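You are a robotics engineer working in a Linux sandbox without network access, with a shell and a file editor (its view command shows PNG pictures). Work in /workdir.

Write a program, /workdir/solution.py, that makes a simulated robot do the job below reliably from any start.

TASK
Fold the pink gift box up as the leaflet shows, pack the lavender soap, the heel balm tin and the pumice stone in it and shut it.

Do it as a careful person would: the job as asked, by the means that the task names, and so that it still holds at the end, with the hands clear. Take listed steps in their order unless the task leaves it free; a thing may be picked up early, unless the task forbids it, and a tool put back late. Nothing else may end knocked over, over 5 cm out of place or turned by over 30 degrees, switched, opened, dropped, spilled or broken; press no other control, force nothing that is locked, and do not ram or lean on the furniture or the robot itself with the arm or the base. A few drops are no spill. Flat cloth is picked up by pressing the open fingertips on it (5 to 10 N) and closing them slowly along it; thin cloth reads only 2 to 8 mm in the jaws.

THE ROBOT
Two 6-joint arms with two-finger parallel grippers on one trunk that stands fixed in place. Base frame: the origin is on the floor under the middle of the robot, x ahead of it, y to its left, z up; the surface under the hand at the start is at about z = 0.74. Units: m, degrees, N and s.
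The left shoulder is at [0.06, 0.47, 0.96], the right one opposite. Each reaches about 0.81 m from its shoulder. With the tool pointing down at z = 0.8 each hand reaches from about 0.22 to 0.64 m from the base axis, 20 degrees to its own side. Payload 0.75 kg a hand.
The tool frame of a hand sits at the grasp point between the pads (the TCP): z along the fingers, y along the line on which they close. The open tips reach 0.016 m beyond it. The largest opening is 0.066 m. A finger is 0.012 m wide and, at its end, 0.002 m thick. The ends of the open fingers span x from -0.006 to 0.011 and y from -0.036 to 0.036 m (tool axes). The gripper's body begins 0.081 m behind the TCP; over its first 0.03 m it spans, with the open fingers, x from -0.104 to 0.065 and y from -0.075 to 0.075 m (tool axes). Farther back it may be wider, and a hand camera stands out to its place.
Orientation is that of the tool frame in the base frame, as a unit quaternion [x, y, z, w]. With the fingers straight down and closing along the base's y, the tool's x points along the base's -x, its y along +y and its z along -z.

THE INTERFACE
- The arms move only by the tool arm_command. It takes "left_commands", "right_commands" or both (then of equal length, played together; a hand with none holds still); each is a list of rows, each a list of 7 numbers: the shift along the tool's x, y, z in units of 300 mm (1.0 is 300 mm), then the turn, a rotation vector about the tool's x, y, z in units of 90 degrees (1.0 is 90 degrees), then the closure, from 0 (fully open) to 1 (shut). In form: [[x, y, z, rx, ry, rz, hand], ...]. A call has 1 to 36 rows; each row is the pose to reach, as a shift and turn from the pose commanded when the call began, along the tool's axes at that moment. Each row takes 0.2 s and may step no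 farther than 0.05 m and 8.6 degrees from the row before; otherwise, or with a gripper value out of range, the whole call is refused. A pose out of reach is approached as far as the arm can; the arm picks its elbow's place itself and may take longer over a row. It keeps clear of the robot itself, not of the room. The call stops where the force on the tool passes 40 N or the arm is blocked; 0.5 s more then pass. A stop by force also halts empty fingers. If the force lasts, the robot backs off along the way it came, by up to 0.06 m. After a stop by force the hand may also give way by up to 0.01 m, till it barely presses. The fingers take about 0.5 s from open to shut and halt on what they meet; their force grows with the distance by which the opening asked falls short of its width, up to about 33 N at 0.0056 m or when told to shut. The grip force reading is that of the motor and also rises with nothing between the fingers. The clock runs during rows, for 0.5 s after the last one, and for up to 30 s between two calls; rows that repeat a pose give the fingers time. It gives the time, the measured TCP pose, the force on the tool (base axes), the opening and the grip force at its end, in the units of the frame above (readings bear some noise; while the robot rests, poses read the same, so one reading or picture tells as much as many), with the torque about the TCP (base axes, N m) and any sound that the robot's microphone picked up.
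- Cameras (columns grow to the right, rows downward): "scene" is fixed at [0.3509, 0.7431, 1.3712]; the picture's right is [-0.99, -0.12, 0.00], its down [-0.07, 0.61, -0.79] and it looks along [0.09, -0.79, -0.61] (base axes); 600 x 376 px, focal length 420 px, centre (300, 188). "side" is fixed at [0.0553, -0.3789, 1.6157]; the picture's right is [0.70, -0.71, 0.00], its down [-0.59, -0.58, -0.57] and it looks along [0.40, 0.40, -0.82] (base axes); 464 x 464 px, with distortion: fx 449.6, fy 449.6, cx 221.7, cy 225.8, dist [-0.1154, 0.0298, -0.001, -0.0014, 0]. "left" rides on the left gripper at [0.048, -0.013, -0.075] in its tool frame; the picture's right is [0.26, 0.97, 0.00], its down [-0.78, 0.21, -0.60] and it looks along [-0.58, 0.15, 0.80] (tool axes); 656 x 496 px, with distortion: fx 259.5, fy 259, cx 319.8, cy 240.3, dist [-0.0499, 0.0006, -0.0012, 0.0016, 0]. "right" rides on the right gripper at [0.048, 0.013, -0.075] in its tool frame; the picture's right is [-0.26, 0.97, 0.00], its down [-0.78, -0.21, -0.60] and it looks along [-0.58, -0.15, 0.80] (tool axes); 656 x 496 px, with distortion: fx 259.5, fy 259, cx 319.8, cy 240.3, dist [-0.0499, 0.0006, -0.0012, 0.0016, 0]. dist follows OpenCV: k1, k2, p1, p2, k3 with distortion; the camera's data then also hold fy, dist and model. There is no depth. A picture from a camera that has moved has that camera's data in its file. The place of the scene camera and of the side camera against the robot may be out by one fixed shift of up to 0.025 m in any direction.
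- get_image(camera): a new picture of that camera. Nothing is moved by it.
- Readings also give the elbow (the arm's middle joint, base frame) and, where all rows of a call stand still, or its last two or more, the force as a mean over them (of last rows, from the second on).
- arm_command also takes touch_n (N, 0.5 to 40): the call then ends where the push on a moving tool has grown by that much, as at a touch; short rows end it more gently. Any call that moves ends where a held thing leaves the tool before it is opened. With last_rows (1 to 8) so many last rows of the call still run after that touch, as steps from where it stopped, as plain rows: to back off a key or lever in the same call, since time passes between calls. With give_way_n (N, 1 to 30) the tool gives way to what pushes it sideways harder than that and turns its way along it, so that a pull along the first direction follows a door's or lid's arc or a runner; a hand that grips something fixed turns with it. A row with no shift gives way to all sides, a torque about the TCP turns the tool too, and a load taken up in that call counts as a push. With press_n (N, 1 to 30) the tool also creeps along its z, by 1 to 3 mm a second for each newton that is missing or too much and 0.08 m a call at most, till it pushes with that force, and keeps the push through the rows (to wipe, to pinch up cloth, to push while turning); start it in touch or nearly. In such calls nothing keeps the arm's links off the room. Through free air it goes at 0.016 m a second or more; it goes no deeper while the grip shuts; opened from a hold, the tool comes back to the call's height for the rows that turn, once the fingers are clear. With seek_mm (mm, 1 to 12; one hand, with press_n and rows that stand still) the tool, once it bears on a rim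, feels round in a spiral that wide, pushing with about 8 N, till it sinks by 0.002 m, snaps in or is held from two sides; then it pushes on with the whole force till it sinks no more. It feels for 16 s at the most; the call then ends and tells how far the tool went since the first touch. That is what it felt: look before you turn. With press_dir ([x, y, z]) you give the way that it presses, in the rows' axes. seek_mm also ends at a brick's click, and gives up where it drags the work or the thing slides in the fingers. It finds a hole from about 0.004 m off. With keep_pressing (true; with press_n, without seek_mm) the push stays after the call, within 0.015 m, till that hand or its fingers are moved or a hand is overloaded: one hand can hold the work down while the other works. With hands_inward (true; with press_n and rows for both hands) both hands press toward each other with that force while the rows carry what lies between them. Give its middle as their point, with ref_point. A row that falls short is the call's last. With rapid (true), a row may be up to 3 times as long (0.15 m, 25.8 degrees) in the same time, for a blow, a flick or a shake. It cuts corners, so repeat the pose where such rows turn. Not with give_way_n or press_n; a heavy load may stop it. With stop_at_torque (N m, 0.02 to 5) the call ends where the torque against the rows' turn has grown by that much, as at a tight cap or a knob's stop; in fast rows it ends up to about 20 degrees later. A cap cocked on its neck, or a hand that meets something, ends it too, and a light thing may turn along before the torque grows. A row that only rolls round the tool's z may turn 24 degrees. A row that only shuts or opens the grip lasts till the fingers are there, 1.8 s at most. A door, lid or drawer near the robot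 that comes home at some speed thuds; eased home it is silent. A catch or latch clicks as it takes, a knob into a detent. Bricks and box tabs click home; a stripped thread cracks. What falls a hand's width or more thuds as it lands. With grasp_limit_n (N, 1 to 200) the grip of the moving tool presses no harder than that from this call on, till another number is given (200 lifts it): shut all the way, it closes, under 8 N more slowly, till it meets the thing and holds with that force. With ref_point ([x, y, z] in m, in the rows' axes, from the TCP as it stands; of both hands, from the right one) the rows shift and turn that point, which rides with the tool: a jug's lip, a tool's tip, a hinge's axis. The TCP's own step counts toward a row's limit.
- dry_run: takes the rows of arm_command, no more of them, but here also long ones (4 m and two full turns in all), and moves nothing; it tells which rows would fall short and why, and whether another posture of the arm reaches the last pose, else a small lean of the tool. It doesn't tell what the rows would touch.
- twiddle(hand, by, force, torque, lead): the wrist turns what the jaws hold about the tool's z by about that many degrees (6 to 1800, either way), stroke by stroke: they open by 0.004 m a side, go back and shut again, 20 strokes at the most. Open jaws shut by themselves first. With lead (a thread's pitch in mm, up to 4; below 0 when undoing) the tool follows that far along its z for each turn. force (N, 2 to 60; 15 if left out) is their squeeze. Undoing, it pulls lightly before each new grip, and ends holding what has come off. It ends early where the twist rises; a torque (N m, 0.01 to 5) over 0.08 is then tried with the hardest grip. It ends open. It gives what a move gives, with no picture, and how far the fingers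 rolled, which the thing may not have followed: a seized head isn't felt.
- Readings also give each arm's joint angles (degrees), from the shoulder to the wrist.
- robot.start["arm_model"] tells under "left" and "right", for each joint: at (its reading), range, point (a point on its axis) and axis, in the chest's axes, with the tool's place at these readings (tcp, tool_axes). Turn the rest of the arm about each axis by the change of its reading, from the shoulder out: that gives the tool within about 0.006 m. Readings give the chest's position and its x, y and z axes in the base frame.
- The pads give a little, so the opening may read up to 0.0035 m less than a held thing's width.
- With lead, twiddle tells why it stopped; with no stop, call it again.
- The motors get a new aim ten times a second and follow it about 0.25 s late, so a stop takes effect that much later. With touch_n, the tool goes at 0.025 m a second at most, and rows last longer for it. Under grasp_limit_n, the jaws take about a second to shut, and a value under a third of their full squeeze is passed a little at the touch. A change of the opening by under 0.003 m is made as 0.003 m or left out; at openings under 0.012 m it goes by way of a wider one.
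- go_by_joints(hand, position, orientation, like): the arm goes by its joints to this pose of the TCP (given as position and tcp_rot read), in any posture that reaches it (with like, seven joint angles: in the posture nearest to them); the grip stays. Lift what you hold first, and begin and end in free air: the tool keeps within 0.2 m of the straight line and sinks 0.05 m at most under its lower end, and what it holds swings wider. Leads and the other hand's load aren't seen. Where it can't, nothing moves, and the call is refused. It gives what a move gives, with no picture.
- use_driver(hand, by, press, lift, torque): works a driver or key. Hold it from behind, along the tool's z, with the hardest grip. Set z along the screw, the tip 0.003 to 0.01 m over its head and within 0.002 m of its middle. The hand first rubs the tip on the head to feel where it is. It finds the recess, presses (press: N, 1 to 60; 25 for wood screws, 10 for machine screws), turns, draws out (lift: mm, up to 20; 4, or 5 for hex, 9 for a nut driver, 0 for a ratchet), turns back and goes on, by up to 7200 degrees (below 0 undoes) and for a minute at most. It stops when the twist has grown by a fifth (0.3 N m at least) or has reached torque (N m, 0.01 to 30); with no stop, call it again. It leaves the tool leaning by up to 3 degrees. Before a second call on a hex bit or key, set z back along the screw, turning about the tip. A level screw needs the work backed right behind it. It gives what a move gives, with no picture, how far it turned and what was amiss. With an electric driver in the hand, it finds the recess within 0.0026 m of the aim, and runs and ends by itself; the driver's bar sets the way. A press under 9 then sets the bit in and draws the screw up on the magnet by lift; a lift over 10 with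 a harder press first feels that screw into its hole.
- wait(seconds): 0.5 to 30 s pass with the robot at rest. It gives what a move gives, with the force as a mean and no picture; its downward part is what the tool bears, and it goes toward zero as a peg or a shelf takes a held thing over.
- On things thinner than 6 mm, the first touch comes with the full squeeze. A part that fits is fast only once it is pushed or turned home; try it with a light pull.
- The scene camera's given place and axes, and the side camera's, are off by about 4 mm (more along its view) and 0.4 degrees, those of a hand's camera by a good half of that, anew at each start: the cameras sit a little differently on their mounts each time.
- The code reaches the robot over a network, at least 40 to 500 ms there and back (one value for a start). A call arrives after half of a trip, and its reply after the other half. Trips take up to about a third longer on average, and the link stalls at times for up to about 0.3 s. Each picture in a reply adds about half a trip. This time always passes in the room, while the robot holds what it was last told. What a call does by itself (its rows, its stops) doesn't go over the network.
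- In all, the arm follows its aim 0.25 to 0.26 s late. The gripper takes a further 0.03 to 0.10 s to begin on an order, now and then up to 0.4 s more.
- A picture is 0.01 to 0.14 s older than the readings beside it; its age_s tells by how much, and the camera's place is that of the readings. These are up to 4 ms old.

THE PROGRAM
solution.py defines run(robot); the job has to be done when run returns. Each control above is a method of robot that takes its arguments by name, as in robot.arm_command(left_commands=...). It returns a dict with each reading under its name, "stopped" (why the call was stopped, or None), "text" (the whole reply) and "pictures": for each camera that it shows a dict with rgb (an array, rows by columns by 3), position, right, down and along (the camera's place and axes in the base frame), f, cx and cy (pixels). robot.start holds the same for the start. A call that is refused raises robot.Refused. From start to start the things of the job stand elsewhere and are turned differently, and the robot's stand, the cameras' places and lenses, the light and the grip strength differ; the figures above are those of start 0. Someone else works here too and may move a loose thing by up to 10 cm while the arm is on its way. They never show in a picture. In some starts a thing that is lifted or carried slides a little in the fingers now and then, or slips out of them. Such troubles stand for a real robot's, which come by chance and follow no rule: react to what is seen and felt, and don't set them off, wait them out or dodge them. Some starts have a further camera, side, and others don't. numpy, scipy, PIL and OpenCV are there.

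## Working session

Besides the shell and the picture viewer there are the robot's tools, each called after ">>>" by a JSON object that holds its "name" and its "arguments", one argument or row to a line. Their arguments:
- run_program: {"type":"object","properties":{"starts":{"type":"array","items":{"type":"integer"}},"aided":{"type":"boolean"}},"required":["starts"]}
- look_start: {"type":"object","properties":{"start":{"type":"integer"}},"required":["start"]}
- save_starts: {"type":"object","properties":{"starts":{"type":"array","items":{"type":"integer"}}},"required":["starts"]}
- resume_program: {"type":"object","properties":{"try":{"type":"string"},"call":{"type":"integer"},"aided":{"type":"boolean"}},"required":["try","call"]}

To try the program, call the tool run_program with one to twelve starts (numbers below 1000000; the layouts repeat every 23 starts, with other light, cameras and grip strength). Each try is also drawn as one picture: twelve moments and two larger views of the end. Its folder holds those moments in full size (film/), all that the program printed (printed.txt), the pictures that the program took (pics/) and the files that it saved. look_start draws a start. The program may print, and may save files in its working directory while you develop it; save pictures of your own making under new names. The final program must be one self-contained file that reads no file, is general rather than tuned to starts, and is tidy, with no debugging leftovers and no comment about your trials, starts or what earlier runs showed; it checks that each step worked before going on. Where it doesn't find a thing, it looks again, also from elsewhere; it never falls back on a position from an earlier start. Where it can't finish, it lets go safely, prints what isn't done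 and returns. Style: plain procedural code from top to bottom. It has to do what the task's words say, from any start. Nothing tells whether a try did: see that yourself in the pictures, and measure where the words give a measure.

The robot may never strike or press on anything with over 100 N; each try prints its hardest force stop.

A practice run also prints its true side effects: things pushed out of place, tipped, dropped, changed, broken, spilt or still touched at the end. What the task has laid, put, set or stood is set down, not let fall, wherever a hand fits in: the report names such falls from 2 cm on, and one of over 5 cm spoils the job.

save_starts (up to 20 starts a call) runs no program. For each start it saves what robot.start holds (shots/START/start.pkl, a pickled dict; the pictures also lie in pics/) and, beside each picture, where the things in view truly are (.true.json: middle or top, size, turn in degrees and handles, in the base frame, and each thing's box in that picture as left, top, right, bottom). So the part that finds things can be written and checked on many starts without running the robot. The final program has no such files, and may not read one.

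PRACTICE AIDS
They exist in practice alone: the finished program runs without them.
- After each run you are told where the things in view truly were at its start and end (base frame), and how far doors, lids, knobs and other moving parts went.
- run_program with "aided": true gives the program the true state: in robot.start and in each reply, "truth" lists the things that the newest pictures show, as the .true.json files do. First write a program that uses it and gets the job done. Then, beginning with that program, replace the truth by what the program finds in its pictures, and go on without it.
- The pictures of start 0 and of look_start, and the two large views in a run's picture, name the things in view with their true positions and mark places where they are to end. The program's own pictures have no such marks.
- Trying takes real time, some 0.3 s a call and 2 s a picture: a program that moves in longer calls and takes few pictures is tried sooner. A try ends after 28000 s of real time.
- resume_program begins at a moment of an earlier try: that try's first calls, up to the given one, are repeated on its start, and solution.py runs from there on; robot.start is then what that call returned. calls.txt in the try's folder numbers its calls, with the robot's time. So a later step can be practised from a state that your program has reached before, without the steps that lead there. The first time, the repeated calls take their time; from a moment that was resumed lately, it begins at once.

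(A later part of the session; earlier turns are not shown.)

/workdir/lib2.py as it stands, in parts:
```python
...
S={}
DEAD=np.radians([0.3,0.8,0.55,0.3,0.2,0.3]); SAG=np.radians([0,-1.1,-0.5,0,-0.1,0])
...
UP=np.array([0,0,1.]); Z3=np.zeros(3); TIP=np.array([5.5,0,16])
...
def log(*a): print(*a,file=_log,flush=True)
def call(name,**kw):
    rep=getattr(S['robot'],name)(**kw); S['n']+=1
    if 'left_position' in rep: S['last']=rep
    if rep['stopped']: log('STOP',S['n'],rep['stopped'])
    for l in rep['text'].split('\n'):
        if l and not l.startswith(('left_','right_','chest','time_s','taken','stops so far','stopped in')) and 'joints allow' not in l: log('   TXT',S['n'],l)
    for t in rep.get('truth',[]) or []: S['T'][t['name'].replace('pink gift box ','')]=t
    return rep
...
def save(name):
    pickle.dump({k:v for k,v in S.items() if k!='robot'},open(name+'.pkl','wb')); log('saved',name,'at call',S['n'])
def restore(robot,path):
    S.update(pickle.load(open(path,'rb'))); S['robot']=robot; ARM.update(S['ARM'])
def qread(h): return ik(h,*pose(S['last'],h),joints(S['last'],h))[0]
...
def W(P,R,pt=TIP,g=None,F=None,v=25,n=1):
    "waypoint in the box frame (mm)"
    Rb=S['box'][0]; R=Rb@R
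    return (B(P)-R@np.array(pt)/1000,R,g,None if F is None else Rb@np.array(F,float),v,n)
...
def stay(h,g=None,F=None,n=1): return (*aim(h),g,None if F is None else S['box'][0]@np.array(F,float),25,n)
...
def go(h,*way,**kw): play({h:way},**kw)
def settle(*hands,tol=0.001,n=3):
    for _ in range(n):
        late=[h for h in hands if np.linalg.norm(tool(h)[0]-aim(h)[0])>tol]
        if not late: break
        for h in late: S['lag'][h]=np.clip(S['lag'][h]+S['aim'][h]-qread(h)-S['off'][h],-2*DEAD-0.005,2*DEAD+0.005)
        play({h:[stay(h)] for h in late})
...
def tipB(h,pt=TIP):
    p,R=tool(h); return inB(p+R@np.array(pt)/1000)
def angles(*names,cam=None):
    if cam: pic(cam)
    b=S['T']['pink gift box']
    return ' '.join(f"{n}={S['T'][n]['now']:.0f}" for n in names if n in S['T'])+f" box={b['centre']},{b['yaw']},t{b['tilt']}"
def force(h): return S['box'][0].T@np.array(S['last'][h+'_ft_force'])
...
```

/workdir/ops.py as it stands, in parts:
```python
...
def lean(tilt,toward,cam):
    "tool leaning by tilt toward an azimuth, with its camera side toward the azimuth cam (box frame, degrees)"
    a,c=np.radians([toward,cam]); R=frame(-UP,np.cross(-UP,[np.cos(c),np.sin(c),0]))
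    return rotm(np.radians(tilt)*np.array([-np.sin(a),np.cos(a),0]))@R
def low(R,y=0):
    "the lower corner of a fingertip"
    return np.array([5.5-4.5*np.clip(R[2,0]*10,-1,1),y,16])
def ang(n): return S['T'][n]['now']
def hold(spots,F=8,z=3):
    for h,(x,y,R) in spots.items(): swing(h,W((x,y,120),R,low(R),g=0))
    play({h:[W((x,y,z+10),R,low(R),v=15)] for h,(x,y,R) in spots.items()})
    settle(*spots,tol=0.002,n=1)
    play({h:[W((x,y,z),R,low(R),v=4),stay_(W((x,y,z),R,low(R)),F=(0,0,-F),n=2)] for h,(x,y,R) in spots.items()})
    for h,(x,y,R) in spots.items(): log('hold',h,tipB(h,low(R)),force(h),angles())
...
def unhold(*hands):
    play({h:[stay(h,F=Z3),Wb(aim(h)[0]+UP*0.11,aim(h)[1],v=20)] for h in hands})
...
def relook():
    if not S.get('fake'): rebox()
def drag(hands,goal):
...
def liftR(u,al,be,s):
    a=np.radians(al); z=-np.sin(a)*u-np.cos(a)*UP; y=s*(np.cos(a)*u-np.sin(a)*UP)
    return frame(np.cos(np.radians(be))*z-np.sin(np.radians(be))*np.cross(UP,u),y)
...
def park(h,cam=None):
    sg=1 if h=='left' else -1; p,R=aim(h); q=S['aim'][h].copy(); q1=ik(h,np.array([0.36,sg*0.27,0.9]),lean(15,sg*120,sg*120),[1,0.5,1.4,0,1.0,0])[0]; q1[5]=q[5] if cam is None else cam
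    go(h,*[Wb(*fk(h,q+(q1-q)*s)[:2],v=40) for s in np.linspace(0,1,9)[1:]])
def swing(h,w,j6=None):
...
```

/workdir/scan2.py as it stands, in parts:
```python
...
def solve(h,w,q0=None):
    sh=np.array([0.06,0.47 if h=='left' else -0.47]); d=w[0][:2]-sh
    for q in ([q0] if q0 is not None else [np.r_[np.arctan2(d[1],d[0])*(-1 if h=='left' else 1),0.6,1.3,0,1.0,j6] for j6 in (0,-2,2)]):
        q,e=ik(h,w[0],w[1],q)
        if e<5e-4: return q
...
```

>>> {"name": "run_program", "arguments": {
  "starts": [6,0,14],
  "aided": true
}}

```text
start 6: the program ran to its end; ended at 110 s after 54 calls; force stops 0; side effects: gift box is still touched; picture: runs/016_start6/film.png
truly, at the start (base frame, m): pink gift box middle [0.462, -0.007, 0.741], turned 1.0 degrees; lavender soap middle [0.606, -0.235, 0.752], turned -60.0 degrees; pink gift box inside top [0.462, -0.005, 0.743], turned 1.0 degrees; heel balm tin middle [0.452, -0.24, 0.752], turned -107.0 degrees; pumice stone middle [0.298, -0.241, 0.751], turned -73.0 degrees; pink gift box left side middle [0.346, -0.008, 0.741], turned to 0.0 degrees (shut 90.0, open 0.0); pink gift box left back ear middle [0.345, 0.092, 0.741], turned to 0.0 degrees (shut 90.0, open 0.0); pink gift box back wall middle [0.46, 0.094, 0.741], turned to -0.0 degrees (shut 90.0, open 0.0); pink gift box left front ear middle [0.347, -0.11, 0.741], turned to -0.0 degrees (shut 90.0, open 0.0); pink gift box left lid wing middle [0.354, 0.191, 0.741], turned to 0.0 degrees (shut 90.0, open 0.0); pink gift box lid middle [0.459, 0.19, 0.741], turned to 0.0 degrees (shut 90.0, open 0.0); pink gift box front wall middle [0.463, -0.107, 0.741], turned to -0.0 degrees (shut 90.0, open 0.0); pink gift box wall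 top middle [0.463, -0.135, 0.741], turned to -0.0 degrees (shut 90.0, open 0.0); pink gift box right side middle [0.577, -0.005, 0.741], turned to 0.0 degrees (shut 90.0, open 0.0); pink gift box inner wall middle [0.463, -0.162, 0.741], turned to 0.0 degrees (shut 90.0, open 0.0); pink gift box right back ear middle [0.576, 0.095, 0.741], turned to 0.0 degrees (shut 90.0, open 0.0)
truly, at the end (base frame, m): pink gift box middle [0.368, 0.082, 0.741], turned 1.0 degrees; lavender soap middle [0.606, -0.235, 0.752], turned -60.0 degrees; pink gift box inside top [0.368, 0.083, 0.743], turned 1.0 degrees; heel balm tin middle [0.452, -0.24, 0.752], turned -107.0 degrees; pumice stone middle [0.298, -0.241, 0.751], turned -73.0 degrees; pink gift box left side middle [0.252, 0.08, 0.742], turned to 0.1 degrees (shut 90.0, open 0.0); pink gift box right side middle [0.484, 0.083, 0.742], turned to 0.1 degrees (shut 90.0, open 0.0); pink gift box back wall middle [0.367, 0.182, 0.742], turned to 0.0 degrees (shut 90.0, open 0.0); pink gift box left back ear middle [0.251, 0.181, 0.742], turned to 0.0 degrees (shut 90.0, open 0.0); pink gift box front wall middle [0.369, -0.019, 0.742], turned to 0.0 degrees (shut 90.0, open 0.0); pink gift box right back ear middle [0.482, 0.183, 0.742], turned to 0.0 degrees (shut 90.0, open 0.0); pink gift box left front ear middle [0.253, -0.022, 0.742], turned to 0.0 degrees (shut 90.0, open 0.0); pink gift box wall top middle [0.369, -0.047, 0.742], turned to 0.1 degrees (shut 90.0, open 0.0); pink gift box right front ear middle [0.484, -0.02, 0.742], turned to 0.0 degrees (shut 90.0, open 0.0); pink gift box inner wall middle [0.369, -0.074, 0.742], turned to 0.0 degrees (shut 90.0, open 0.0); pink gift box right lid wing middle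 [0.471, 0.282, 0.742], turned to 0.0 degrees (shut 90.0, open 0.0)
truly, parts that move: pink gift box left side turns from 90 (shut) to 0 (open) degrees: 0 at the start, 0 to 0.1 on the way, 0.1 at the end; pink gift box left back ear turns from 90 (shut) to 0 (open) degrees: 0 at the start, 0 to 0 on the way, 0 at the end; pink gift box back wall turns from 90 (shut) to 0 (open) degrees: -0 at the start, -0 to -0 on the way, 0 at the end; pink gift box left front ear turns from 90 (shut) to 0 (open) degrees: -0 at the start, -0 to -0 on the way, 0 at the end; pink gift box left lid wing turns from 90 (shut) to 0 (open) degrees: 0 at the start, 0 to 0 on the way, 0 at the end; pink gift box lid turns from 90 (shut) to 0 (open) degrees: 0 at the start, 0 to 0 on the way, -0 at the end; pink gift box front wall turns from 90 (shut) to 0 (open) degrees: -0 at the start, -0 to -0 on the way, 0 at the end; pink gift box wall top turns from 90 (shut) to 0 (open) degrees: -0 at the start, -0 to 0.1 on the way, 0.1 at the end

start 0: the program crashed; ended at 53 s after 28 calls; force stops 0; side effects: gift box is still touched; picture: runs/016_start0/film.png
truly, at the start (base frame, m): pink gift box middle [0.387, 0.055, 0.741], turned -22.0 degrees; lavender soap middle [0.637, -0.223, 0.752], turned -93.0 degrees; pink gift box inside top [0.388, 0.056, 0.743], turned -22.0 degrees; heel balm tin middle [0.539, -0.236, 0.752], turned -118.0 degrees; pumice stone middle [0.375, -0.272, 0.751], turned -98.0 degrees; pink gift box left side middle [0.279, 0.097, 0.741], turned to 0.0 degrees (shut 90.0, open 0.0); pink gift box back wall middle [0.424, 0.149, 0.741], turned to -0.0 degrees (shut 90.0, open 0.0); pink gift box left back ear middle [0.316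, 0.19, 0.741], turned to 0.0 degrees (shut 90.0, open 0.0); pink gift box front wall middle [0.35, -0.039, 0.741], turned to -0.0 degrees (shut 90.0, open 0.0); pink gift box left front ear middle [0.242, 0.002, 0.741], turned to -0.0 degrees (shut 90.0, open 0.0); pink gift box wall top middle [0.34, -0.064, 0.741], turned to -0.0 degrees (shut 90.0, open 0.0); pink gift box right side middle [0.495, 0.012, 0.741], turned to 0.0 degrees (shut 90.0, open 0.0); pink gift box inner wall middle [0.33, -0.089, 0.741], turned to 0.0 degrees (shut 90.0, open 0.0); pink gift box right back ear middle [0.531, 0.106, 0.741], turned to 0.0 degrees (shut 90.0, open 0.0); pink gift box lid middle [0.459, 0.237, 0.741], turned to 0.0 degrees (shut 90.0, open 0.0); pink gift box right front ear middle [0.457, -0.083, 0.741], turned to -0.0 degrees (shut 90.0, open 0.0)
truly, at the end (base frame, m): pink gift box middle [0.437, 0.059, 0.741], turned -13.0 degrees; lavender soap middle [0.637, -0.223, 0.752], turned -93.0 degrees; pink gift box inside top [0.437, 0.061, 0.743], turned -13.0 degrees; heel balm tin middle [0.539, -0.236, 0.752], turned -118.0 degrees; pumice stone middle [0.375, -0.272, 0.751], turned -98.0 degrees; pink gift box right side middle [0.55, 0.033, 0.742], turned to 0.0 degrees (shut 90.0, open 0.0); pink gift box back wall middle [0.46, 0.157, 0.741], turned to 0.0 degrees (shut 90.0, open 0.0); pink gift box right back ear middle [0.572, 0.131, 0.742], turned to 0.0 degrees (shut 90.0, open 0.0); pink gift box front wall middle [0.414, -0.039, 0.742], turned to 0.0 degrees (shut 90.0, open 0.0); pink gift box right front ear middle [0.527, -0.066, 0.742], turned to 0.0 degrees (shut 90.0, open 0.0); pink gift box wall top middle [0.408, -0.066, 0.742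], turned to 0.1 degrees (shut 90.0, open 0.0); pink gift box left side middle [0.324, 0.085, 0.742], turned to 0.1 degrees (shut 90.0, open 0.0); pink gift box inner wall middle [0.402, -0.092, 0.742], turned to 0.0 degrees (shut 90.0, open 0.0); pink gift box left back ear middle [0.347, 0.183, 0.742], turned to 0.0 degrees (shut 90.0, open 0.0); pink gift box lid middle [0.481, 0.251, 0.741], turned to -0.0 degrees (shut 90.0, open 0.0); pink gift box right lid wing middle [0.584, 0.23, 0.742], turned to 0.0 degrees (shut 90.0, open 0.0)
truly, parts that move: pink gift box left side turns from 90 (shut) to 0 (open) degrees: 0 at the start, 0 to 0.1 on the way, 0.1 at the end; pink gift box back wall turns from 90 (shut) to 0 (open) degrees: -0 at the start, -0 to -0 on the way, 0 at the end; pink gift box left back ear turns from 90 (shut) to 0 (open) degrees: 0 at the start, 0 to 0 on the way, 0 at the end; pink gift box front wall turns from 90 (shut) to 0 (open) degrees: -0 at the start, -0 to -0 on the way, 0 at the end; pink gift box left front ear turns from 90 (shut) to 0 (open) degrees: -0 at the start, -0 to -0 on the way, 0 at the end; pink gift box wall top turns from 90 (shut) to 0 (open) degrees: -0 at the start, -0 to 0.1 on the way, 0.1 at the end; pink gift box right side turns from 90 (shut) to 0 (open) degrees: 0 at the start, 0 to 0 on the way, 0 at the end; pink gift box inner wall turns from 90 (shut) to 0 (open) degrees: 0 at the start, 0 to 0 on the way, 0 at the end
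Traceback (most recent call last):
  File "solution.py", line 8, in run
    fold('right','left side',4,48,148,28,0,1); relook(); park('right'); save('B')
    ~~~~^^^^^^^^^^^^^^^^^^^^^^^^^^^^^^^^^^^^^
  File "/workdir/ops.py", line 46, in fold
    swing(h,W(O+(L+8)*u+100*UP,R,pt,g=66)); go(h,W(O+(L+7)*u+8*UP,R,pt,v=15)); settle(h)
    ~~~~~^^^^^^^^^^^^^^^^^^^^^^^^^^^^^^^^^
  File "/workdir/ops.py", line 71, in swing
    if best is None: raise RuntimeError(f'no posture {h} {w[0]}')
                     ^^^^^^^^^^^^^^^^^^^^^^^^^^^^^^^^^^^^^^^^^^^^
RuntimeError: no posture right [0.3 0.1 0.9]

start 14: the program ran to its end; ended at 126 s after 54 calls; force stops 0; side effects: gift box is still touched; picture: runs/016_start14/film.png
truly, at the start (base frame, m): pink gift box middle [0.39, -0.014, 0.741], turned 3.0 degrees; lavender soap middle [0.563, -0.291, 0.752], turned -104.0 degrees; pink gift box inside top [0.39, -0.013, 0.743], turned 3.0 degrees; heel balm tin middle [0.486, -0.278, 0.752], turned -87.0 degrees; pumice stone middle [0.404, -0.253, 0.751], turned -79.0 degrees; pink gift box left side middle [0.275, -0.021, 0.741], turned to 0.0 degrees (shut 90.0, open 0.0); pink gift box back wall middle [0.385, 0.086, 0.741], turned to -0.0 degrees (shut 90.0, open 0.0); pink gift box left back ear middle [0.269, 0.079, 0.741], turned to 0.0 degrees (shut 90.0, open 0.0); pink gift box front wall middle [0.396, -0.115, 0.741], turned to -0.0 degrees (shut 90.0, open 0.0); pink gift box left front ear middle [0.281, -0.123, 0.741], turned to -0.0 degrees (shut 90.0, open 0.0); pink gift box wall top middle [0.398, -0.142, 0.741], turned to -0.0 degrees (shut 90.0, open 0.0); pink gift box right side middle [0.506, -0.008, 0.741], turned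 to 0.0 degrees (shut 90.0, open 0.0); pink gift box right back ear middle [0.5, 0.092, 0.741], turned to 0.0 degrees (shut 90.0, open 0.0); pink gift box lid middle [0.379, 0.182, 0.741], turned to 0.0 degrees (shut 90.0, open 0.0); pink gift box inner wall middle [0.399, -0.169, 0.741], turned to 0.0 degrees (shut 90.0, open 0.0); pink gift box left lid wing middle [0.274, 0.179, 0.741], turned to 0.0 degrees (shut 90.0, open 0.0)
truly, at the end (base frame, m): pink gift box middle [0.37, 0.077, 0.741], turned 3.0 degrees; lavender soap middle [0.563, -0.291, 0.752], turned -104.0 degrees; pink gift box inside top [0.37, 0.078, 0.743], turned 3.0 degrees; heel balm tin middle [0.486, -0.278, 0.752], turned -87.0 degrees; pumice stone middle [0.404, -0.253, 0.751], turned -79.0 degrees; pink gift box left side middle [0.255, 0.07, 0.742], turned to 0.0 degrees (shut 90.0, open 0.0); pink gift box right side middle [0.485, 0.083, 0.742], turned to 0.2 degrees (shut 90.0, open 0.0); pink gift box back wall middle [0.364, 0.177, 0.741], turned to 0.0 degrees (shut 90.0, open 0.0); pink gift box right back ear middle [0.48, 0.183, 0.742], turned to 0.0 degrees (shut 90.0, open 0.0); pink gift box front wall middle [0.376, -0.024, 0.742], turned to 0.0 degrees (shut 90.0, open 0.0); pink gift box left back ear middle [0.249, 0.17, 0.742], turned to 0.0 degrees (shut 90.0, open 0.0); pink gift box left front ear middle [0.261, -0.032, 0.742], turned to 0.0 degrees (shut 90.0, open 0.0); pink gift box wall top middle [0.377, -0.051, 0.742], turned to 0.1 degrees (shut 90.0, open 0.0); pink gift box right front ear middle [0.491, -0.019, 0.742], turned to 0.0 degrees (shut 90.0, open 0.0); pink gift box inner wall middle [0.379, -0.078, 0.742], turned to -0.0 degrees (shut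 90.0, open 0.0); pink gift box right lid wing middle [0.464, 0.282, 0.742], turned to 0.0 degrees (shut 90.0, open 0.0)
truly, parts that move: pink gift box left side turns from 90 (shut) to 0 (open) degrees: 0 at the start, 0 to 0 on the way, 0 at the end; pink gift box back wall turns from 90 (shut) to 0 (open) degrees: -0 at the start, -0 to -0 on the way, 0 at the end; pink gift box left back ear turns from 90 (shut) to 0 (open) degrees: 0 at the start, 0 to 0 on the way, 0 at the end; pink gift box front wall turns from 90 (shut) to 0 (open) degrees: -0 at the start, -0 to -0 on the way, 0 at the end; pink gift box left front ear turns from 90 (shut) to 0 (open) degrees: -0 at the start, -0 to -0 on the way, 0 at the end; pink gift box wall top turns from 90 (shut) to 0 (open) degrees: -0 at the start, -0 to 0.1 on the way, 0.1 at the end; pink gift box right side turns from 90 (shut) to 0 (open) degrees: 0 at the start, 0 to 0.2 on the way, 0.2 at the end; pink gift box right back ear turns from 90 (shut) to 0 (open) degrees: 0 at the start, 0 to 0 on the way, 0 at the end
```

```bash
cd /workdir && for d in $(ls -d runs/* | tail -3); do echo $d; grep -v calib $d/log.txt | cut -c1-200; done
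```

```text
runs/016_start0
saved cal at call 16
hold left [-21.5  99.1   3.5] [-0.1  1.6 16.1]  box=[0.387, 0.055, 0.741],-22.0,t0
hold right [-21.3 -92.    2.3] [-0.8 -3.9 17.3]  box=[0.387, 0.055, 0.741],-22.0,t0
dragged [0.5 0.1 0. ]  box=[0.434, 0.062, 0.741],-13.0,t0 [(array([-20., 100.,   3.]), array([-16.8, 102.6,   3.6])), (array([-20., -90.,   3.]), array([-36. , -79.8,   2.3]))]
hold left [51.2  3.8  5. ] [ 2.4 -0.5 18.7]  box=[0.437, 0.059, 0.741],-13.0,t0
saved A at call 28
runs/016_start14
saved cal at call 16
hold left [-21.5 101.3   2.2] [-1.6  4.4 13.5]  box=[0.39, -0.014, 0.741],3.0,t0
hold right [-20.3 -90.2   1.9] [ 1.3 -0.4 12.4]  box=[0.39, -0.014, 0.741],3.0,t0
dragged [0.5 0.1 0. ]  box=[0.442, 0.046, 0.742],3.0,t0 [(array([-20., 100.,   3.]), array([-22.4, 101.9,   3.2])), (array([-20., -90.,   3.]), array([-19.5, -92.7,   1.3]))]
hold left [48.5  5.2  3.8] [-6.   6.7 18.5]  box=[0.443, 0.046, 0.741],3.0,t0
saved A at call 28
left side lift [-148.5    2.2    0. ] [-145.4    4.9    0. ] [-9.9 -8.1 11.2] [34.6 38.8] left side=-0 box=[0.445, 0.045, 0.741],3.0,t0
saved B at call 38
dragged [0.4 0.1 0. ]  box=[0.372, 0.075, 0.741],2.0,t0 [(array([47.1,  5.2,  3. ]), array([50.1,  9. ,  3.5]))]
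hold right [-45.1  10.6   2.7] [-1.2 -5.7 17.2]  box=[0.372, 0.075, 0.741],2.0,t0
saved C at call 45
right side lift [146.3  14.3   3.4] [144.7  14.9   3.6] [13.5 -5.   1.3] [29.3 38.4] right side=0 box=[0.37, 0.077, 0.741],3.0,t0
saved D at call 54
runs/016_start6
saved cal at call 16
hold left [-23.2  99.8   2.3] [-2.3  0.7 16.2]  box=[0.462, -0.007, 0.741],1.0,t0
hold right [-20.5 -89.7   3.1] [-1.9 -3.6 14.8]  box=[0.462, -0.007, 0.741],1.0,t0
dragged [0.5 0.1 0. ]  box=[0.461, 0.047, 0.741],2.0,t0 [(array([-20., 100.,   3.]), array([-21.5,  98.9,   2.5])), (array([-20., -90.,   3.]), array([ -9.2, -99.6,   3.3]))]
hold left [51.3  6.   3.1] [-6.9  6.9 17.8]  box=[0.46, 0.048, 0.741],1.0,t0
saved A at call 28
left side lift [-146.9    2.2    1.1] [-143.7    3.8    1.4] [-8.9 -6.7  8.3] [32.6 42. ] left side=0 box=[0.462, 0.048, 0.741],1.0,t0
saved B at call 38
dragged [0.4 0.1 0. ]  box=[0.37, 0.079, 0.741],0.0,t0 [(array([48.,  4.,  3.]), array([52.3,  9. ,  3.5]))]
hold right [-46.9  11.    4.9] [-1.2 -3.5 16.6]  box=[0.369, 0.08, 0.741],0.0,t0
saved C at call 45
right side lift [145.2  14.    1.2] [143.8  14.6   1.7] [13.3 -4.4  1.9] [30.6 38.7] right side=0 box=[0.368, 0.082, 0.741],1.0,t0
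saved D at call 54
```

```bash
cd /workdir && cat >> ops.py <<'E'
def relax(h,up=0.0):
    "aim at where the hand is, with the joints' friction unloaded"
    S['aim'][h]=qread(h)+S['off'][h]; J=fk(h,S['aim'][h])[2]; d=np.linalg.solve(J,[0,0,1,0,0,0.])
    S['lag'][h]=up*DEAD*np.tanh(d/0.5); S['F'][h]=Z3
def tangent(h,u):
    t=S['box'][0].T@fk(h,S['aim'][h])[2][:3,0]; t/=np.linalg.norm(t); return t*np.sign(t@u)
E
cat > solution.py <<'E'
import sys; sys.path.insert(0,'/workdir')
from ops import *
def trial(h,name,along,L,al,be,s,up,N,gap=4):
    relook()
    _,o,u,_=PANELS[name]; u=np.array([*u,0.]); O=np.array([*o,1.5])+along*np.abs(np.cross(UP,u)); R=liftR(u,al,be,s); pt=low(R,33*s)
    def tip(): d=tipB(h,pt)-O; return np.array([d@u-L,d@np.cross(UP,u),d[2]+1.5])
    go(h,W(O+(L+gap)*u+30*UP,R,pt,g=66,F=Z3),W(O+(L+gap)*u+6*UP,R,pt,v=8)); settle(h)
    go(h,W(O+(L+gap)*u-2*UP,R,pt,v=3,F=(0,0,-1))); m=f'up{up} N{N} touch {tip()} {force(h)}'
    relax(h,up); go(h,stay(h)); m+=f' relax {tip()} {force(h)}'
    t=tangent(h,-u); go(h,stay(h,F=t*N,n=3)); m+=f' push {tip()} {force(h)}'
    P=tipB(h,pt); S['aim'][h]=qread(h)+S['off'][h]
    for th in (7,13):
        a=np.radians(th); go(h,W(P+L*(np.cos(a)-1)*u+L*np.sin(a)*UP,R,pt,F=-N*u,v=3)); m+=f' | {tip()} {ang(name):.0f}'
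    log(m,angles())
    go(h,W(O+(L+gap+5)*u+10*UP,R,pt,F=Z3))
def run(robot):
    restore(robot,'/workdir/runs/016_start6/A.pkl')
    R=liftR(np.array([-1.,0,0]),28,0,1); swing('right',W((-150,4,100),R,low(R,33),g=66))
    for up,N in ((0,4),(0.5,4),(0.8,4),(0,6),(0.5,6),(0.5,2.5)): trial('right','left side',4,48,28,0,1,up,N)
    park('right')
    drag(['left'],np.array([0.358,0.08,0])); unhold('left'); park('left'); relook()
    hold({'right':(-45,10,lean(22,-113,99))}); relook(); save('C')
    R=liftR(np.array([1.,0,0]),28,32,-1); swing('left',W((150,12,100),R,low(R,-33),g=66))
    for up,N in ((0,4),(0.5,4),(0.8,4),(0,6),(0.5,6),(0.5,2.5)): trial('left','right side',12,48,28,32,-1,up,N)
E
```

```text
(no output)
```

>>> {"name": "resume_program", "arguments": {
  "try": "016_start6",
  "call": 28,
  "aided": true
}}

```text
start 6: the program ran to its end; ended at 217 s after 126 calls; force stops 0; side effects: gift box is still touched; picture: runs/017_start6/film.png
truly, at the start (base frame, m): pink gift box middle [0.462, -0.007, 0.741], turned 1.0 degrees; lavender soap middle [0.606, -0.235, 0.752], turned -60.0 degrees; pink gift box inside top [0.462, -0.005, 0.743], turned 1.0 degrees; heel balm tin middle [0.452, -0.24, 0.752], turned -107.0 degrees; pumice stone middle [0.298, -0.241, 0.751], turned -73.0 degrees; pink gift box left side middle [0.346, -0.008, 0.741], turned to 0.0 degrees (shut 90.0, open 0.0); pink gift box left back ear middle [0.345, 0.092, 0.741], turned to 0.0 degrees (shut 90.0, open 0.0); pink gift box back wall middle [0.46, 0.094, 0.741], turned to -0.0 degrees (shut 90.0, open 0.0); pink gift box left front ear middle [0.347, -0.11, 0.741], turned to -0.0 degrees (shut 90.0, open 0.0); pink gift box left lid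 wing middle [0.354, 0.191, 0.741], turned to 0.0 degrees (shut 90.0, open 0.0); pink gift box lid middle [0.459, 0.19, 0.741], turned to 0.0 degrees (shut 90.0, open 0.0); pink gift box front wall middle [0.463, -0.107, 0.741], turned to -0.0 degrees (shut 90.0, open 0.0); pink gift box wall top middle [0.463, -0.135, 0.741], turned to -0.0 degrees (shut 90.0, open 0.0); pink gift box right side middle [0.577, -0.005, 0.741], turned to 0.0 degrees (shut 90.0, open 0.0); pink gift box inner wall middle [0.463, -0.162, 0.741], turned to 0.0 degrees (shut 90.0, open 0.0); pink gift box right back ear middle [0.576, 0.095, 0.741], turned to 0.0 degrees (shut 90.0, open 0.0)
truly, at the end (base frame, m): pink gift box middle [0.364, 0.084, 0.741], turned 3.0 degrees; lavender soap middle [0.606, -0.235, 0.752], turned -60.0 degrees; pink gift box inside top [0.364, 0.085, 0.743], turned 3.0 degrees; heel balm tin middle [0.452, -0.24, 0.752], turned -107.0 degrees; pumice stone middle [0.298, -0.241, 0.751], turned -73.0 degrees; pink gift box right side middle [0.479, 0.089, 0.742], turned to 0.9 degrees (shut 90.0, open 0.0); pink gift box left side middle [0.248, 0.078, 0.742], turned to 0.7 degrees (shut 90.0, open 0.0); pink gift box right back ear middle [0.474, 0.189, 0.742], turned to 0.0 degrees (shut 90.0, open 0.0); pink gift box back wall middle [0.359, 0.184, 0.741], turned to 0.0 degrees (shut 90.0, open 0.0); pink gift box front wall middle [0.368, -0.017, 0.742], turned to 0.0 degrees (shut 90.0, open 0.0); pink gift box left back ear middle [0.244, 0.178, 0.742], turned to -0.0 degrees (shut 90.0, open 0.0); pink gift box left front ear middle [0.253, -0.024, 0.742], turned to 0.0 degrees (shut 90.0, open 0.0); pink gift box right front ear middle [0.484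, -0.013, 0.742], turned to 0.0 degrees (shut 90.0, open 0.0); pink gift box wall top middle [0.369, -0.044, 0.742], turned to 0.1 degrees (shut 90.0, open 0.0); pink gift box inner wall middle [0.371, -0.071, 0.742], turned to -0.0 degrees (shut 90.0, open 0.0); pink gift box right lid wing middle [0.46, 0.288, 0.742], turned to 0.0 degrees (shut 90.0, open 0.0)
truly, parts that move: pink gift box left side turns from 90 (shut) to 0 (open) degrees: 0 at the start, 0 to 5.8 on the way, 0.7 at the end; pink gift box left back ear turns from 90 (shut) to 0 (open) degrees: 0 at the start, 0 to 0 on the way, -0 at the end; pink gift box back wall turns from 90 (shut) to 0 (open) degrees: -0 at the start, -0 to -0 on the way, 0 at the end; pink gift box left front ear turns from 90 (shut) to 0 (open) degrees: -0 at the start, -0 to -0 on the way, 0 at the end; pink gift box left lid wing turns from 90 (shut) to 0 (open) degrees: 0 at the start, 0 to 0 on the way, 0 at the end; pink gift box lid turns from 90 (shut) to 0 (open) degrees: 0 at the start, 0 to 0 on the way, -0 at the end; pink gift box front wall turns from 90 (shut) to 0 (open) degrees: -0 at the start, -0 to -0 on the way, 0 at the end; pink gift box wall top turns from 90 (shut) to 0 (open) degrees: -0 at the start, -0 to 0.1 on the way, 0.1 at the end
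```

```bash
cd /workdir && cat > L <<'E'
#!/bin/bash
for d in $(ls -dt /workdir/runs/* | head -${1:-1} | tac); do echo $d; grep -v calib $d/log.txt | sed 's/  */ /g; s/\[ /[/g; s/ \]/]/g; s/array//g' | cut -c1-${2:-260}; done
E
chmod +x L; ./L
```

```text
/workdir/runs/017_start6
up0 N4 touch [4. 0.2 1.2] [-5.5 -10.5 8.6] relax [4.1 0.1 1.3] [-1.3 -5.8 1.5] push [-1.5 3.5 2.] [-3.2 1.7 1.2] | [-1.8 4.7 2.4] 1 | [-19. 12.9 11.1] 1 box=[0.461, 0.048, 0.741],1.0,t0
up0.5 N4 touch [4.4 1.4 1.3] [-3.2 -6.3 8.5] relax [4.6 1.4 1.3] [2.1 7.3 -0.1] push [-1. 4.5 1.6] [0.3 6.4 -1.8] | [-1.2 6.5 3.3] 3 | [-18.9 15.2 11.3] 1 box=[0.461, 0.048, 0.741],2.0,t0
up0.8 N4 touch [3.4 -2.3 1.3] [-3.4 -5.6 7.1] relax [3.5 -2.2 1.3] [1.7 1.8 -0.7] push [-1.3 2.2 1.6] [-1.2 6. -1.8] | [-1.8 4.8 2.8] 2 | [-17.7 12.2 10.7] 1 box=[0.462, 0.047, 0.741],2.0,t0
up0 N6 touch [6.2 3.8 0.9] [-7.4 -13.4 12.7] relax [6.2 3.8 1.] [0.3 3.4 3.8] push [-2.2 8. 1.9] [-5.5 -1.8 1.5] | [-2.3 8.3 3.9] 3 | [-27. 23.8 9.6] 1 box=[0.463, 0.046, 0.741],2.0,t0
up0.5 N6 touch [4.3 0.2 1.1] [-3.2 -5.4 6.7] relax [4.4 0.2 1.1] [3.4 7.8 0.4] push [-1.4 3.8 1.9] [-1.3 9.8 -1.9] | [-1.7 5.7 3.1] 2 | [-2.3 5.6 6.4] 6 box=[0.464, 0.046, 0.741],2.0,t0
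up0.5 N2.5 touch [2.7 -2.5 1.4] [-5.9 -10.4 5.2] relax [2.8 -2.5 1.4] [2.8 7. -1.1] push [-0.6 2. 1.7] [-2.4 -3.3 0.1] | [-0.6 2.8 2.3] 1 | [-10.1 8.5 10.4] 1 box=[0.464, 0.046, 0.741],2.0,t0
dragged [0.4 0.1 0.] box=[0.367, 0.078, 0.741],1.0,t0 [(([46.1, 5.3, 3.]), ([49.4, 7.9, 3.5]))]
hold right [-47.1 10.2 4.8] [-2.6 -6.8 18.2] box=[0.366, 0.079, 0.741],1.0,t0
saved C at call 93
up0 N4 touch [5. -0. 1.2] [-10.7 7.2 9.3] relax [5. 0.1 1.2] [1.4 -1.1 2.7] push [3.8 -2.9 1.2] [12.6 -0.9 2.8] | [0.1 -3.7 1.5] 0 | [-0.9 -2.7 6.4] 6 box=[0.366, 0.08, 0.741],1.0,t0
up0.5 N4 touch [3. 0.1 1.2] [-12.5 8.9 10.4] relax [2.7 0.2 1.4] [5.8 -4. 0.] push [0.2 -4.2 1.3] [12.1 -3.1 0.2] | [-0.8 -4.4 2.7] 1 | [-1.3 -3.2 6.2] 5 box=[0.366, 0.081, 0.741],1.0,t0
up0.8 N4 touch [2.2 -0.9 1.1] [-12.1 8.9 10.4] relax [1.9 -0.9 1.5] [2.2 -1. 0.3] push [-0.6 -4.8 1.5] [3.8 0.9 -2.5] | [-1.1 -4.6 3.9] 3 | [-1.8 -4. 6.3] 6 box=[0.365, 0.081, 0.741],1.0,t0
up0 N6 touch [2.3 -0.3 1.2] [-10.8 8.8 10.4] relax [1.9 -0.2 1.4] [-2.4 1.3 3.8] push [-0.2 -5.7 1.9] [0.7 4.6 0.3] | [-0.6 -5.6 3.2] 2 | [-1.7 -4. 7.3] 7 box=[0.365, 0.082, 0.741],2.0,t0
up0.5 N6 touch [3.3 -0.9 1.2] [-12.1 8. 10.] relax [3.1 -0.9 1.1] [8.7 -3.6 2.1] push [-0.8 -6.9 1.6] [11.1 -2. -1.5] | [-1.7 -6.5 3.4] 2 | [-2.5 -4.8 8.2] 8 box=[0.364, 0.083, 0.741],2.0,t0
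up0.5 N2.5 touch [6. -0.2 1.3] [-7. 6.7 7.5] relax [5.9 -0.1 1.3] [0.9 -1.2 1.6] push [5.8 -0.2 1.3] [10.6 -2.3 -0.7] | [-0.5 -2.7 1.9] -0 | [-1.6 -2. 5.3] 1 box=[0.364, 0.084, 0.741],3.0,t0
```

```bash
cd /workdir && cat > solution.py <<'E'
import sys; sys.path.insert(0,'/workdir')
from ops import *
def trial(h,name,along,L,al,be,s,N,gap=3,up=0.5,ths=(5,10,15,20,25,30)):
    relook()
    _,o,u,_=PANELS[name]; u=np.array([*u,0.]); O=np.array([*o,1.5])+along*np.abs(np.cross(UP,u)); R=liftR(u,al,be,s); pt=low(R,33*s)
    def tip(): d=tipB(h,pt)-O; return np.array([d@u-L,d@np.cross(UP,u),d[2]+1.5])
    swing(h,W(O+(L+gap)*u+60*UP,R,pt,g=66)); go(h,W(O+(L+gap)*u+6*UP,R,pt,v=8)); settle(h)
    go(h,W(O+(L+gap)*u-2*UP,R,pt,v=3,F=(0,0,-1))); m=f'{name} al{al} be{be} N{N} touch {tip()}'
    relax(h,up); go(h,stay(h),stay(h,F=tangent(h,-u)*4,n=3)); S['aim'][h]=qread(h)+S['off'][h]; m+=f' push {tip()}'
    go(h,stay(h,F=-N*u-UP,n=3)); m+=f' {tip()} {force(h)}'
    P=tipB(h,pt)
    for th in ths:
        a=np.radians(th); go(h,W(P+L*(np.cos(a)-1)*u+L*np.sin(a)*UP,R,pt,F=-N*(u*np.cos(a)+UP*np.sin(a))+UP*min(4,th/3),v=3)); m+=f' | {tip()} {ang(name):.0f}'
        if ang(name)<th/3-1: break
    go(h,W(O+(L+gap+5)*u+60*UP,R,pt,F=Z3)); log(m,angles(name))
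    return ang(name)>3
def run(robot):
    restore(robot,'/workdir/runs/016_start6/A.pkl')
    go('left',stay('left',F=(0,0,-20),n=3)); log(force('left'))
    for al,be,N in ((28,0,10),(8,0,10),(28,0,14),(8,0,14)):
        if trial('right','left side',4,48,al,be,1,N): break
    park('right'); go('left',stay('left',F=(0,0,-8),n=3))
    drag(['left'],np.array([0.358,0.08,0])); unhold('left'); park('left'); relook()
    hold({'right':(-45,10,lean(22,-113,99))},F=20); relook(); save('C')
    for al,be,N in ((28,32,10),(8,20,10),(28,32,14),(8,20,14)):
        if trial('left','right side',12,48,al,be,-1,N): break
E
```

```text
(no output)
```

>>> {"name": "resume_program", "arguments": {
  "try": "016_start6",
  "call": 28,
  "aided": true
}}

```text
start 6: the program ran to its end; ended at 140 s after 52 calls; force stops 0; side effects: gift box is still touched; picture: runs/018_start6/film.png
truly, at the start (base frame, m): pink gift box middle [0.462, -0.007, 0.741], turned 1.0 degrees; lavender soap middle [0.606, -0.235, 0.752], turned -60.0 degrees; pink gift box inside top [0.462, -0.005, 0.743], turned 1.0 degrees; heel balm tin middle [0.452, -0.24, 0.752], turned -107.0 degrees; pumice stone middle [0.298, -0.241, 0.751], turned -73.0 degrees; pink gift box left side middle [0.346, -0.008, 0.741], turned to 0.0 degrees (shut 90.0, open 0.0); pink gift box left back ear middle [0.345, 0.092, 0.741], turned to 0.0 degrees (shut 90.0, open 0.0); pink gift box back wall middle [0.46, 0.094, 0.741], turned to -0.0 degrees (shut 90.0, open 0.0); pink gift box left front ear middle [0.347, -0.11, 0.741], turned to -0.0 degrees (shut 90.0, open 0.0); pink gift box left lid wing middle [0.354, 0.191, 0.741], turned to 0.0 degrees (shut 90.0, open 0.0); pink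 gift box lid middle [0.459, 0.19, 0.741], turned to 0.0 degrees (shut 90.0, open 0.0); pink gift box front wall middle [0.463, -0.107, 0.741], turned to -0.0 degrees (shut 90.0, open 0.0); pink gift box wall top middle [0.463, -0.135, 0.741], turned to -0.0 degrees (shut 90.0, open 0.0); pink gift box right side middle [0.577, -0.005, 0.741], turned to 0.0 degrees (shut 90.0, open 0.0); pink gift box inner wall middle [0.463, -0.162, 0.741], turned to 0.0 degrees (shut 90.0, open 0.0); pink gift box right back ear middle [0.576, 0.095, 0.741], turned to 0.0 degrees (shut 90.0, open 0.0)
truly, at the end (base frame, m): pink gift box middle [0.365, 0.08, 0.741], turned 0.0 degrees; lavender soap middle [0.606, -0.235, 0.752], turned -60.0 degrees; pink gift box inside top [0.365, 0.081, 0.743], turned 0.0 degrees; heel balm tin middle [0.452, -0.24, 0.752], turned -107.0 degrees; pumice stone middle [0.298, -0.241, 0.751], turned -73.0 degrees; pink gift box left side middle [0.249, 0.081, 0.743], turned to 4.0 degrees (shut 90.0, open 0.0); pink gift box right side middle [0.481, 0.079, 0.743], turned to 3.4 degrees (shut 90.0, open 0.0); pink gift box back wall middle [0.366, 0.18, 0.741], turned to 0.0 degrees (shut 90.0, open 0.0); pink gift box right back ear middle [0.481, 0.179, 0.743], turned to 0.0 degrees (shut 90.0, open 0.0); pink gift box left back ear middle [0.25, 0.181, 0.743], turned to 0.0 degrees (shut 90.0, open 0.0); pink gift box front wall middle [0.364, -0.021, 0.742], turned to 0.0 degrees (shut 90.0, open 0.0); pink gift box left front ear middle [0.249, -0.022, 0.743], turned to 0.0 degrees (shut 90.0, open 0.0); pink gift box wall top middle [0.364, -0.049, 0.742], turned to 0.1 degrees (shut 90.0, open 0.0); pink gift box right front ear middle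 [0.48, -0.024, 0.743], turned to 0.0 degrees (shut 90.0, open 0.0); pink gift box inner wall middle [0.364, -0.075, 0.742], turned to 0.0 degrees (shut 90.0, open 0.0); pink gift box right lid wing middle [0.472, 0.278, 0.742], turned to 0.0 degrees (shut 90.0, open 0.0)
truly, parts that move: pink gift box left side turns from 90 (shut) to 0 (open) degrees: 0 at the start, 0 to 18 on the way, 4 at the end; pink gift box left back ear turns from 90 (shut) to 0 (open) degrees: 0 at the start, 0 to 0 on the way, 0 at the end; pink gift box back wall turns from 90 (shut) to 0 (open) degrees: -0 at the start, -0 to -0 on the way, 0 at the end; pink gift box left front ear turns from 90 (shut) to 0 (open) degrees: -0 at the start, -0 to -0 on the way, 0 at the end; pink gift box left lid wing turns from 90 (shut) to 0 (open) degrees: 0 at the start, 0 to 0.1 on the way, 0.1 at the end; pink gift box lid turns from 90 (shut) to 0 (open) degrees: 0 at the start, 0 to 0 on the way, -0 at the end; pink gift box front wall turns from 90 (shut) to 0 (open) degrees: -0 at the start, -0 to -0 on the way, 0 at the end; pink gift box wall top turns from 90 (shut) to 0 (open) degrees: -0 at the start, -0 to 0.1 on the way, 0.1 at the end
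```

```bash
cd /workdir && ./L 1 400
```

```text
/workdir/runs/018_start6
[-1.2 1.8 32.9]
left side al28 be0 N10 touch [2.4 -0.5 1.1] push [-2.1 1.8 1.5] [-2.9 2.5 2.6] [-13.1 -8.3 -0.1] | [-4. 3.2 3.] 2 | [-5.5 3.3 9.9] 5 | [-49.7 24.5 20.3] -0 left side=-0 box=[0.463, 0.047, 0.741],2.0,t0
left side al8 be0 N10 touch [1.3 -3.4 1.4] push [-0.8 -1.9 1.2] [-1.3 -1.2 2.1] [-13.4 -2.4 -0.2] | [-1.8 -1.1 5.6] 6 | [-4. -2.8 14.7] 16 | [-4.8 -3.5 16.] 18 | [-4.8 -3.5 16.] 18 | [-4.8 -3.5 16.] 18 | [-52.2 22.2 26.1] 4 left side=4 box=[0.464, 0.048, 0.741],1.0,t0
dragged [0.4 0.1 0.] box=[0.366, 0.079, 0.741],-1.0,t0 [(([47.1, 4.2, 3.]), ([49.9, 7.3, 3.4]))]
hold right [-46. 10.9 4.3] [2.1 4.8 28.1] box=[0.366, 0.079, 0.741],-1.0,t0
saved C at call 65
right side al28 be32 N10 touch [2.5 0.8 1.1] push [-0.5 -4.4 1.4] [-1.3 -4.7 1.6] [11.9 -1.9 0.1] | [-1.7 -4.1 4.3] 3 | [-1.8 -4.1 6.5] 6 | [-2.7 -4. 10.3] 10 | [-4.1 -3.3 16.3] 18 | [-4.8 -3. 18.1] 20 | [-36.6 -21.7 12.7] 3 right side=3 box=[0.365, 0.08, 0.741],0.0,t0
```

```bash
cd /workdir && cat > solution.py <<'E'
import sys; sys.path.insert(0,'/workdir')
from ops import *
def trial(h,name,along,L,al,be,s,N,gap=3,up=0.5,top=36,v=4):
    relook()
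    _,o,u,_=PANELS[name]; u=np.array([*u,0.]); O=np.array([*o,1.5])+along*np.abs(np.cross(UP,u)); R=liftR(u,al,be,s); pt=low(R,33*s)
    def tip(): d=tipB(h,pt)-O; return np.array([d@u-L,d@np.cross(UP,u),d[2]+1.5])
    swing(h,W(O+(L+gap)*u+60*UP,R,pt,g=66)); go(h,W(O+(L+gap)*u+6*UP,R,pt,v=8)); settle(h)
    go(h,W(O+(L+gap)*u-2*UP,R,pt,v=3,F=(0,0,-1))); m=f'{name} al{al} be{be} N{N} touch {tip()}'
    relax(h,up); go(h,stay(h),stay(h,F=tangent(h,-u)*4,n=3)); S['aim'][h]=qread(h)+S['off'][h]; m+=f' push {tip()}'
    P=tipB(h,pt); way=[stay(h,F=-N*u-2*UP,n=3)]
    for th in np.arange(v,top+1,v):
        a=np.radians(th); way.append(W(P+L*(np.cos(a)-1)*u+L*np.sin(a)*UP,R,pt,F=-N*(u*np.cos(a)+UP*np.sin(a))+(UP*np.cos(a)-u*np.sin(a))*min(4,th/3),v=20))
    go(h,*way); m+=f' | {tip()} {force(h)} {ang(name):.0f}'
    call('wait',seconds=2); m+=f' | {tip()} {force(h)} {ang(name):.0f}'
    go(h,W(O+(L+gap+5)*u+60*UP,R,pt,F=Z3)); log(m,angles(name))
    return ang(name)>8
def run(robot):
    restore(robot,'/workdir/runs/016_start6/A.pkl')
    go('left',stay('left',F=(0,0,-20),n=3)); log(force('left'))
    for al,be,N in ((10,0,12),(10,0,16)):
        if trial('right','left side',4,48,al,be,1,N): break
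    trial('right','left front ear',-5,59,10,0,1,4) if 0 else None
    park('right'); go('left',stay('left',F=(0,0,-8),n=3))
    drag(['left'],np.array([0.358,0.08,0])); unhold('left'); park('left'); relook()
    hold({'right':(-45,10,lean(22,-113,99))},F=20); relook(); save('C')
    for al,be,N in ((28,32,12),(28,32,16)):
        if trial('left','right side',12,48,al,be,-1,N): break
    save('D')
E
```

```text
(no output)
```

>>> {"name": "resume_program", "arguments": {
  "try": "016_start6",
  "call": 28,
  "aided": true
}}

```text
start 6: the program ran to its end; ended at 121 s after 30 calls; force stops 0; side effects: gift box is still touched; picture: runs/019_start6/film.png
truly, at the start (base frame, m): pink gift box middle [0.462, -0.007, 0.741], turned 1.0 degrees; lavender soap middle [0.606, -0.235, 0.752], turned -60.0 degrees; pink gift box inside top [0.462, -0.005, 0.743], turned 1.0 degrees; heel balm tin middle [0.452, -0.24, 0.752], turned -107.0 degrees; pumice stone middle [0.298, -0.241, 0.751], turned -73.0 degrees; pink gift box left side middle [0.346, -0.008, 0.741], turned to 0.0 degrees (shut 90.0, open 0.0); pink gift box left back ear middle [0.345, 0.092, 0.741], turned to 0.0 degrees (shut 90.0, open 0.0); pink gift box back wall middle [0.46, 0.094, 0.741], turned to -0.0 degrees (shut 90.0, open 0.0); pink gift box left front ear middle [0.347, -0.11, 0.741], turned to -0.0 degrees (shut 90.0, open 0.0); pink gift box left lid wing middle [0.354, 0.191, 0.741], turned to 0.0 degrees (shut 90.0, open 0.0); pink gift box lid middle [0.459, 0.19, 0.741], turned to 0.0 degrees (shut 90.0, open 0.0); pink gift box front wall middle [0.463, -0.107, 0.741], turned to -0.0 degrees (shut 90.0, open 0.0); pink gift box wall top middle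 [0.463, -0.135, 0.741], turned to -0.0 degrees (shut 90.0, open 0.0); pink gift box right side middle [0.577, -0.005, 0.741], turned to 0.0 degrees (shut 90.0, open 0.0); pink gift box inner wall middle [0.463, -0.162, 0.741], turned to 0.0 degrees (shut 90.0, open 0.0); pink gift box right back ear middle [0.576, 0.095, 0.741], turned to 0.0 degrees (shut 90.0, open 0.0)
truly, at the end (base frame, m): pink gift box middle [0.369, 0.08, 0.741], turned 1.0 degrees; lavender soap middle [0.606, -0.235, 0.752], turned -60.0 degrees; pink gift box inside top [0.369, 0.082, 0.743], turned 1.0 degrees; heel balm tin middle [0.452, -0.24, 0.752], turned -107.0 degrees; pumice stone middle [0.298, -0.241, 0.751], turned -73.0 degrees; pink gift box left side middle [0.255, 0.078, 0.75], turned to 19.6 degrees (shut 90.0, open 0.0); pink gift box right side middle [0.484, 0.082, 0.747], turned to 13.1 degrees (shut 90.0, open 0.0); pink gift box back wall middle [0.367, 0.181, 0.742], turned to 0.0 degrees (shut 90.0, open 0.0); pink gift box right back ear middle [0.482, 0.182, 0.747], turned to 0.1 degrees (shut 90.0, open 0.0); pink gift box left back ear middle [0.253, 0.178, 0.75], turned to 0.0 degrees (shut 90.0, open 0.0); pink gift box front wall middle [0.371, -0.021, 0.742], turned to 0.0 degrees (shut 90.0, open 0.0); pink gift box left front ear middle [0.257, -0.025, 0.75], turned to 0.0 degrees (shut 90.0, open 0.0); pink gift box wall top middle [0.372, -0.048, 0.742], turned to 0.0 degrees (shut 90.0, open 0.0); pink gift box right front ear middle [0.486, -0.02, 0.747], turned to 0.0 degrees (shut 90.0, open 0.0); pink gift box inner wall middle [0.372, -0.075, 0.742], turned to 0.0 degrees (shut 90.0, open 0.0); pink gift box lid middle [0.365, 0.276, 0.742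], turned to -0.0 degrees (shut 90.0, open 0.0)
truly, parts that move: pink gift box left side turns from 90 (shut) to 0 (open) degrees: 0 at the start, 0 to 43.2 on the way, 19.6 at the end; pink gift box left back ear turns from 90 (shut) to 0 (open) degrees: 0 at the start, 0 to 0 on the way, 0 at the end; pink gift box back wall turns from 90 (shut) to 0 (open) degrees: -0 at the start, -0 to -0 on the way, 0 at the end; pink gift box left front ear turns from 90 (shut) to 0 (open) degrees: -0 at the start, -0 to -0 on the way, 0 at the end; pink gift box left lid wing turns from 90 (shut) to 0 (open) degrees: 0 at the start, 0 to 0 on the way, 0 at the end; pink gift box lid turns from 90 (shut) to 0 (open) degrees: 0 at the start, 0 to 0 on the way, -0 at the end; pink gift box front wall turns from 90 (shut) to 0 (open) degrees: -0 at the start, -0 to 0.1 on the way, 0 at the end; pink gift box wall top turns from 90 (shut) to 0 (open) degrees: -0 at the start, -0 to 0.1 on the way, 0 at the end
```

```bash
cd /workdir && ./L 1 400
```

```text
/workdir/runs/019_start6
[-1.2 1.9 33.9]
left side al10 be0 N12 touch [2.6 1.2 1.] push [-1.7 3.6 1.6] | [-18. 5.8 33.6] [-17.9 -12.1 5.1] 42 | [-18.7 5.8 34.4] [-17.2 -9.4 6.4] 43 left side=20 box=[0.465, 0.048, 0.741],2.0,t0
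dragged [0.4 0.1 0.] box=[0.372, 0.078, 0.741],0.0,t0 [(([50., 4., 3.]), ([54.5, 7.6, 3.3]))]
hold right [-45.4 10.8 4.2] [-1.7 0.8 34.1] box=[0.371, 0.078, 0.741],0.0,t0
saved C at call 48
right side al28 be32 N12 touch [1.7 1.1 0.9] push [-0.2 -0.8 1.6] | [-9.8 2.9 26.9] [24.2 -5.9 1.6] 32 | [-10.4 3.4 27.6] [21.3 -3.9 2.] 33 right side=13 box=[0.369, 0.08, 0.741],1.0,t0
saved D at call 58
```

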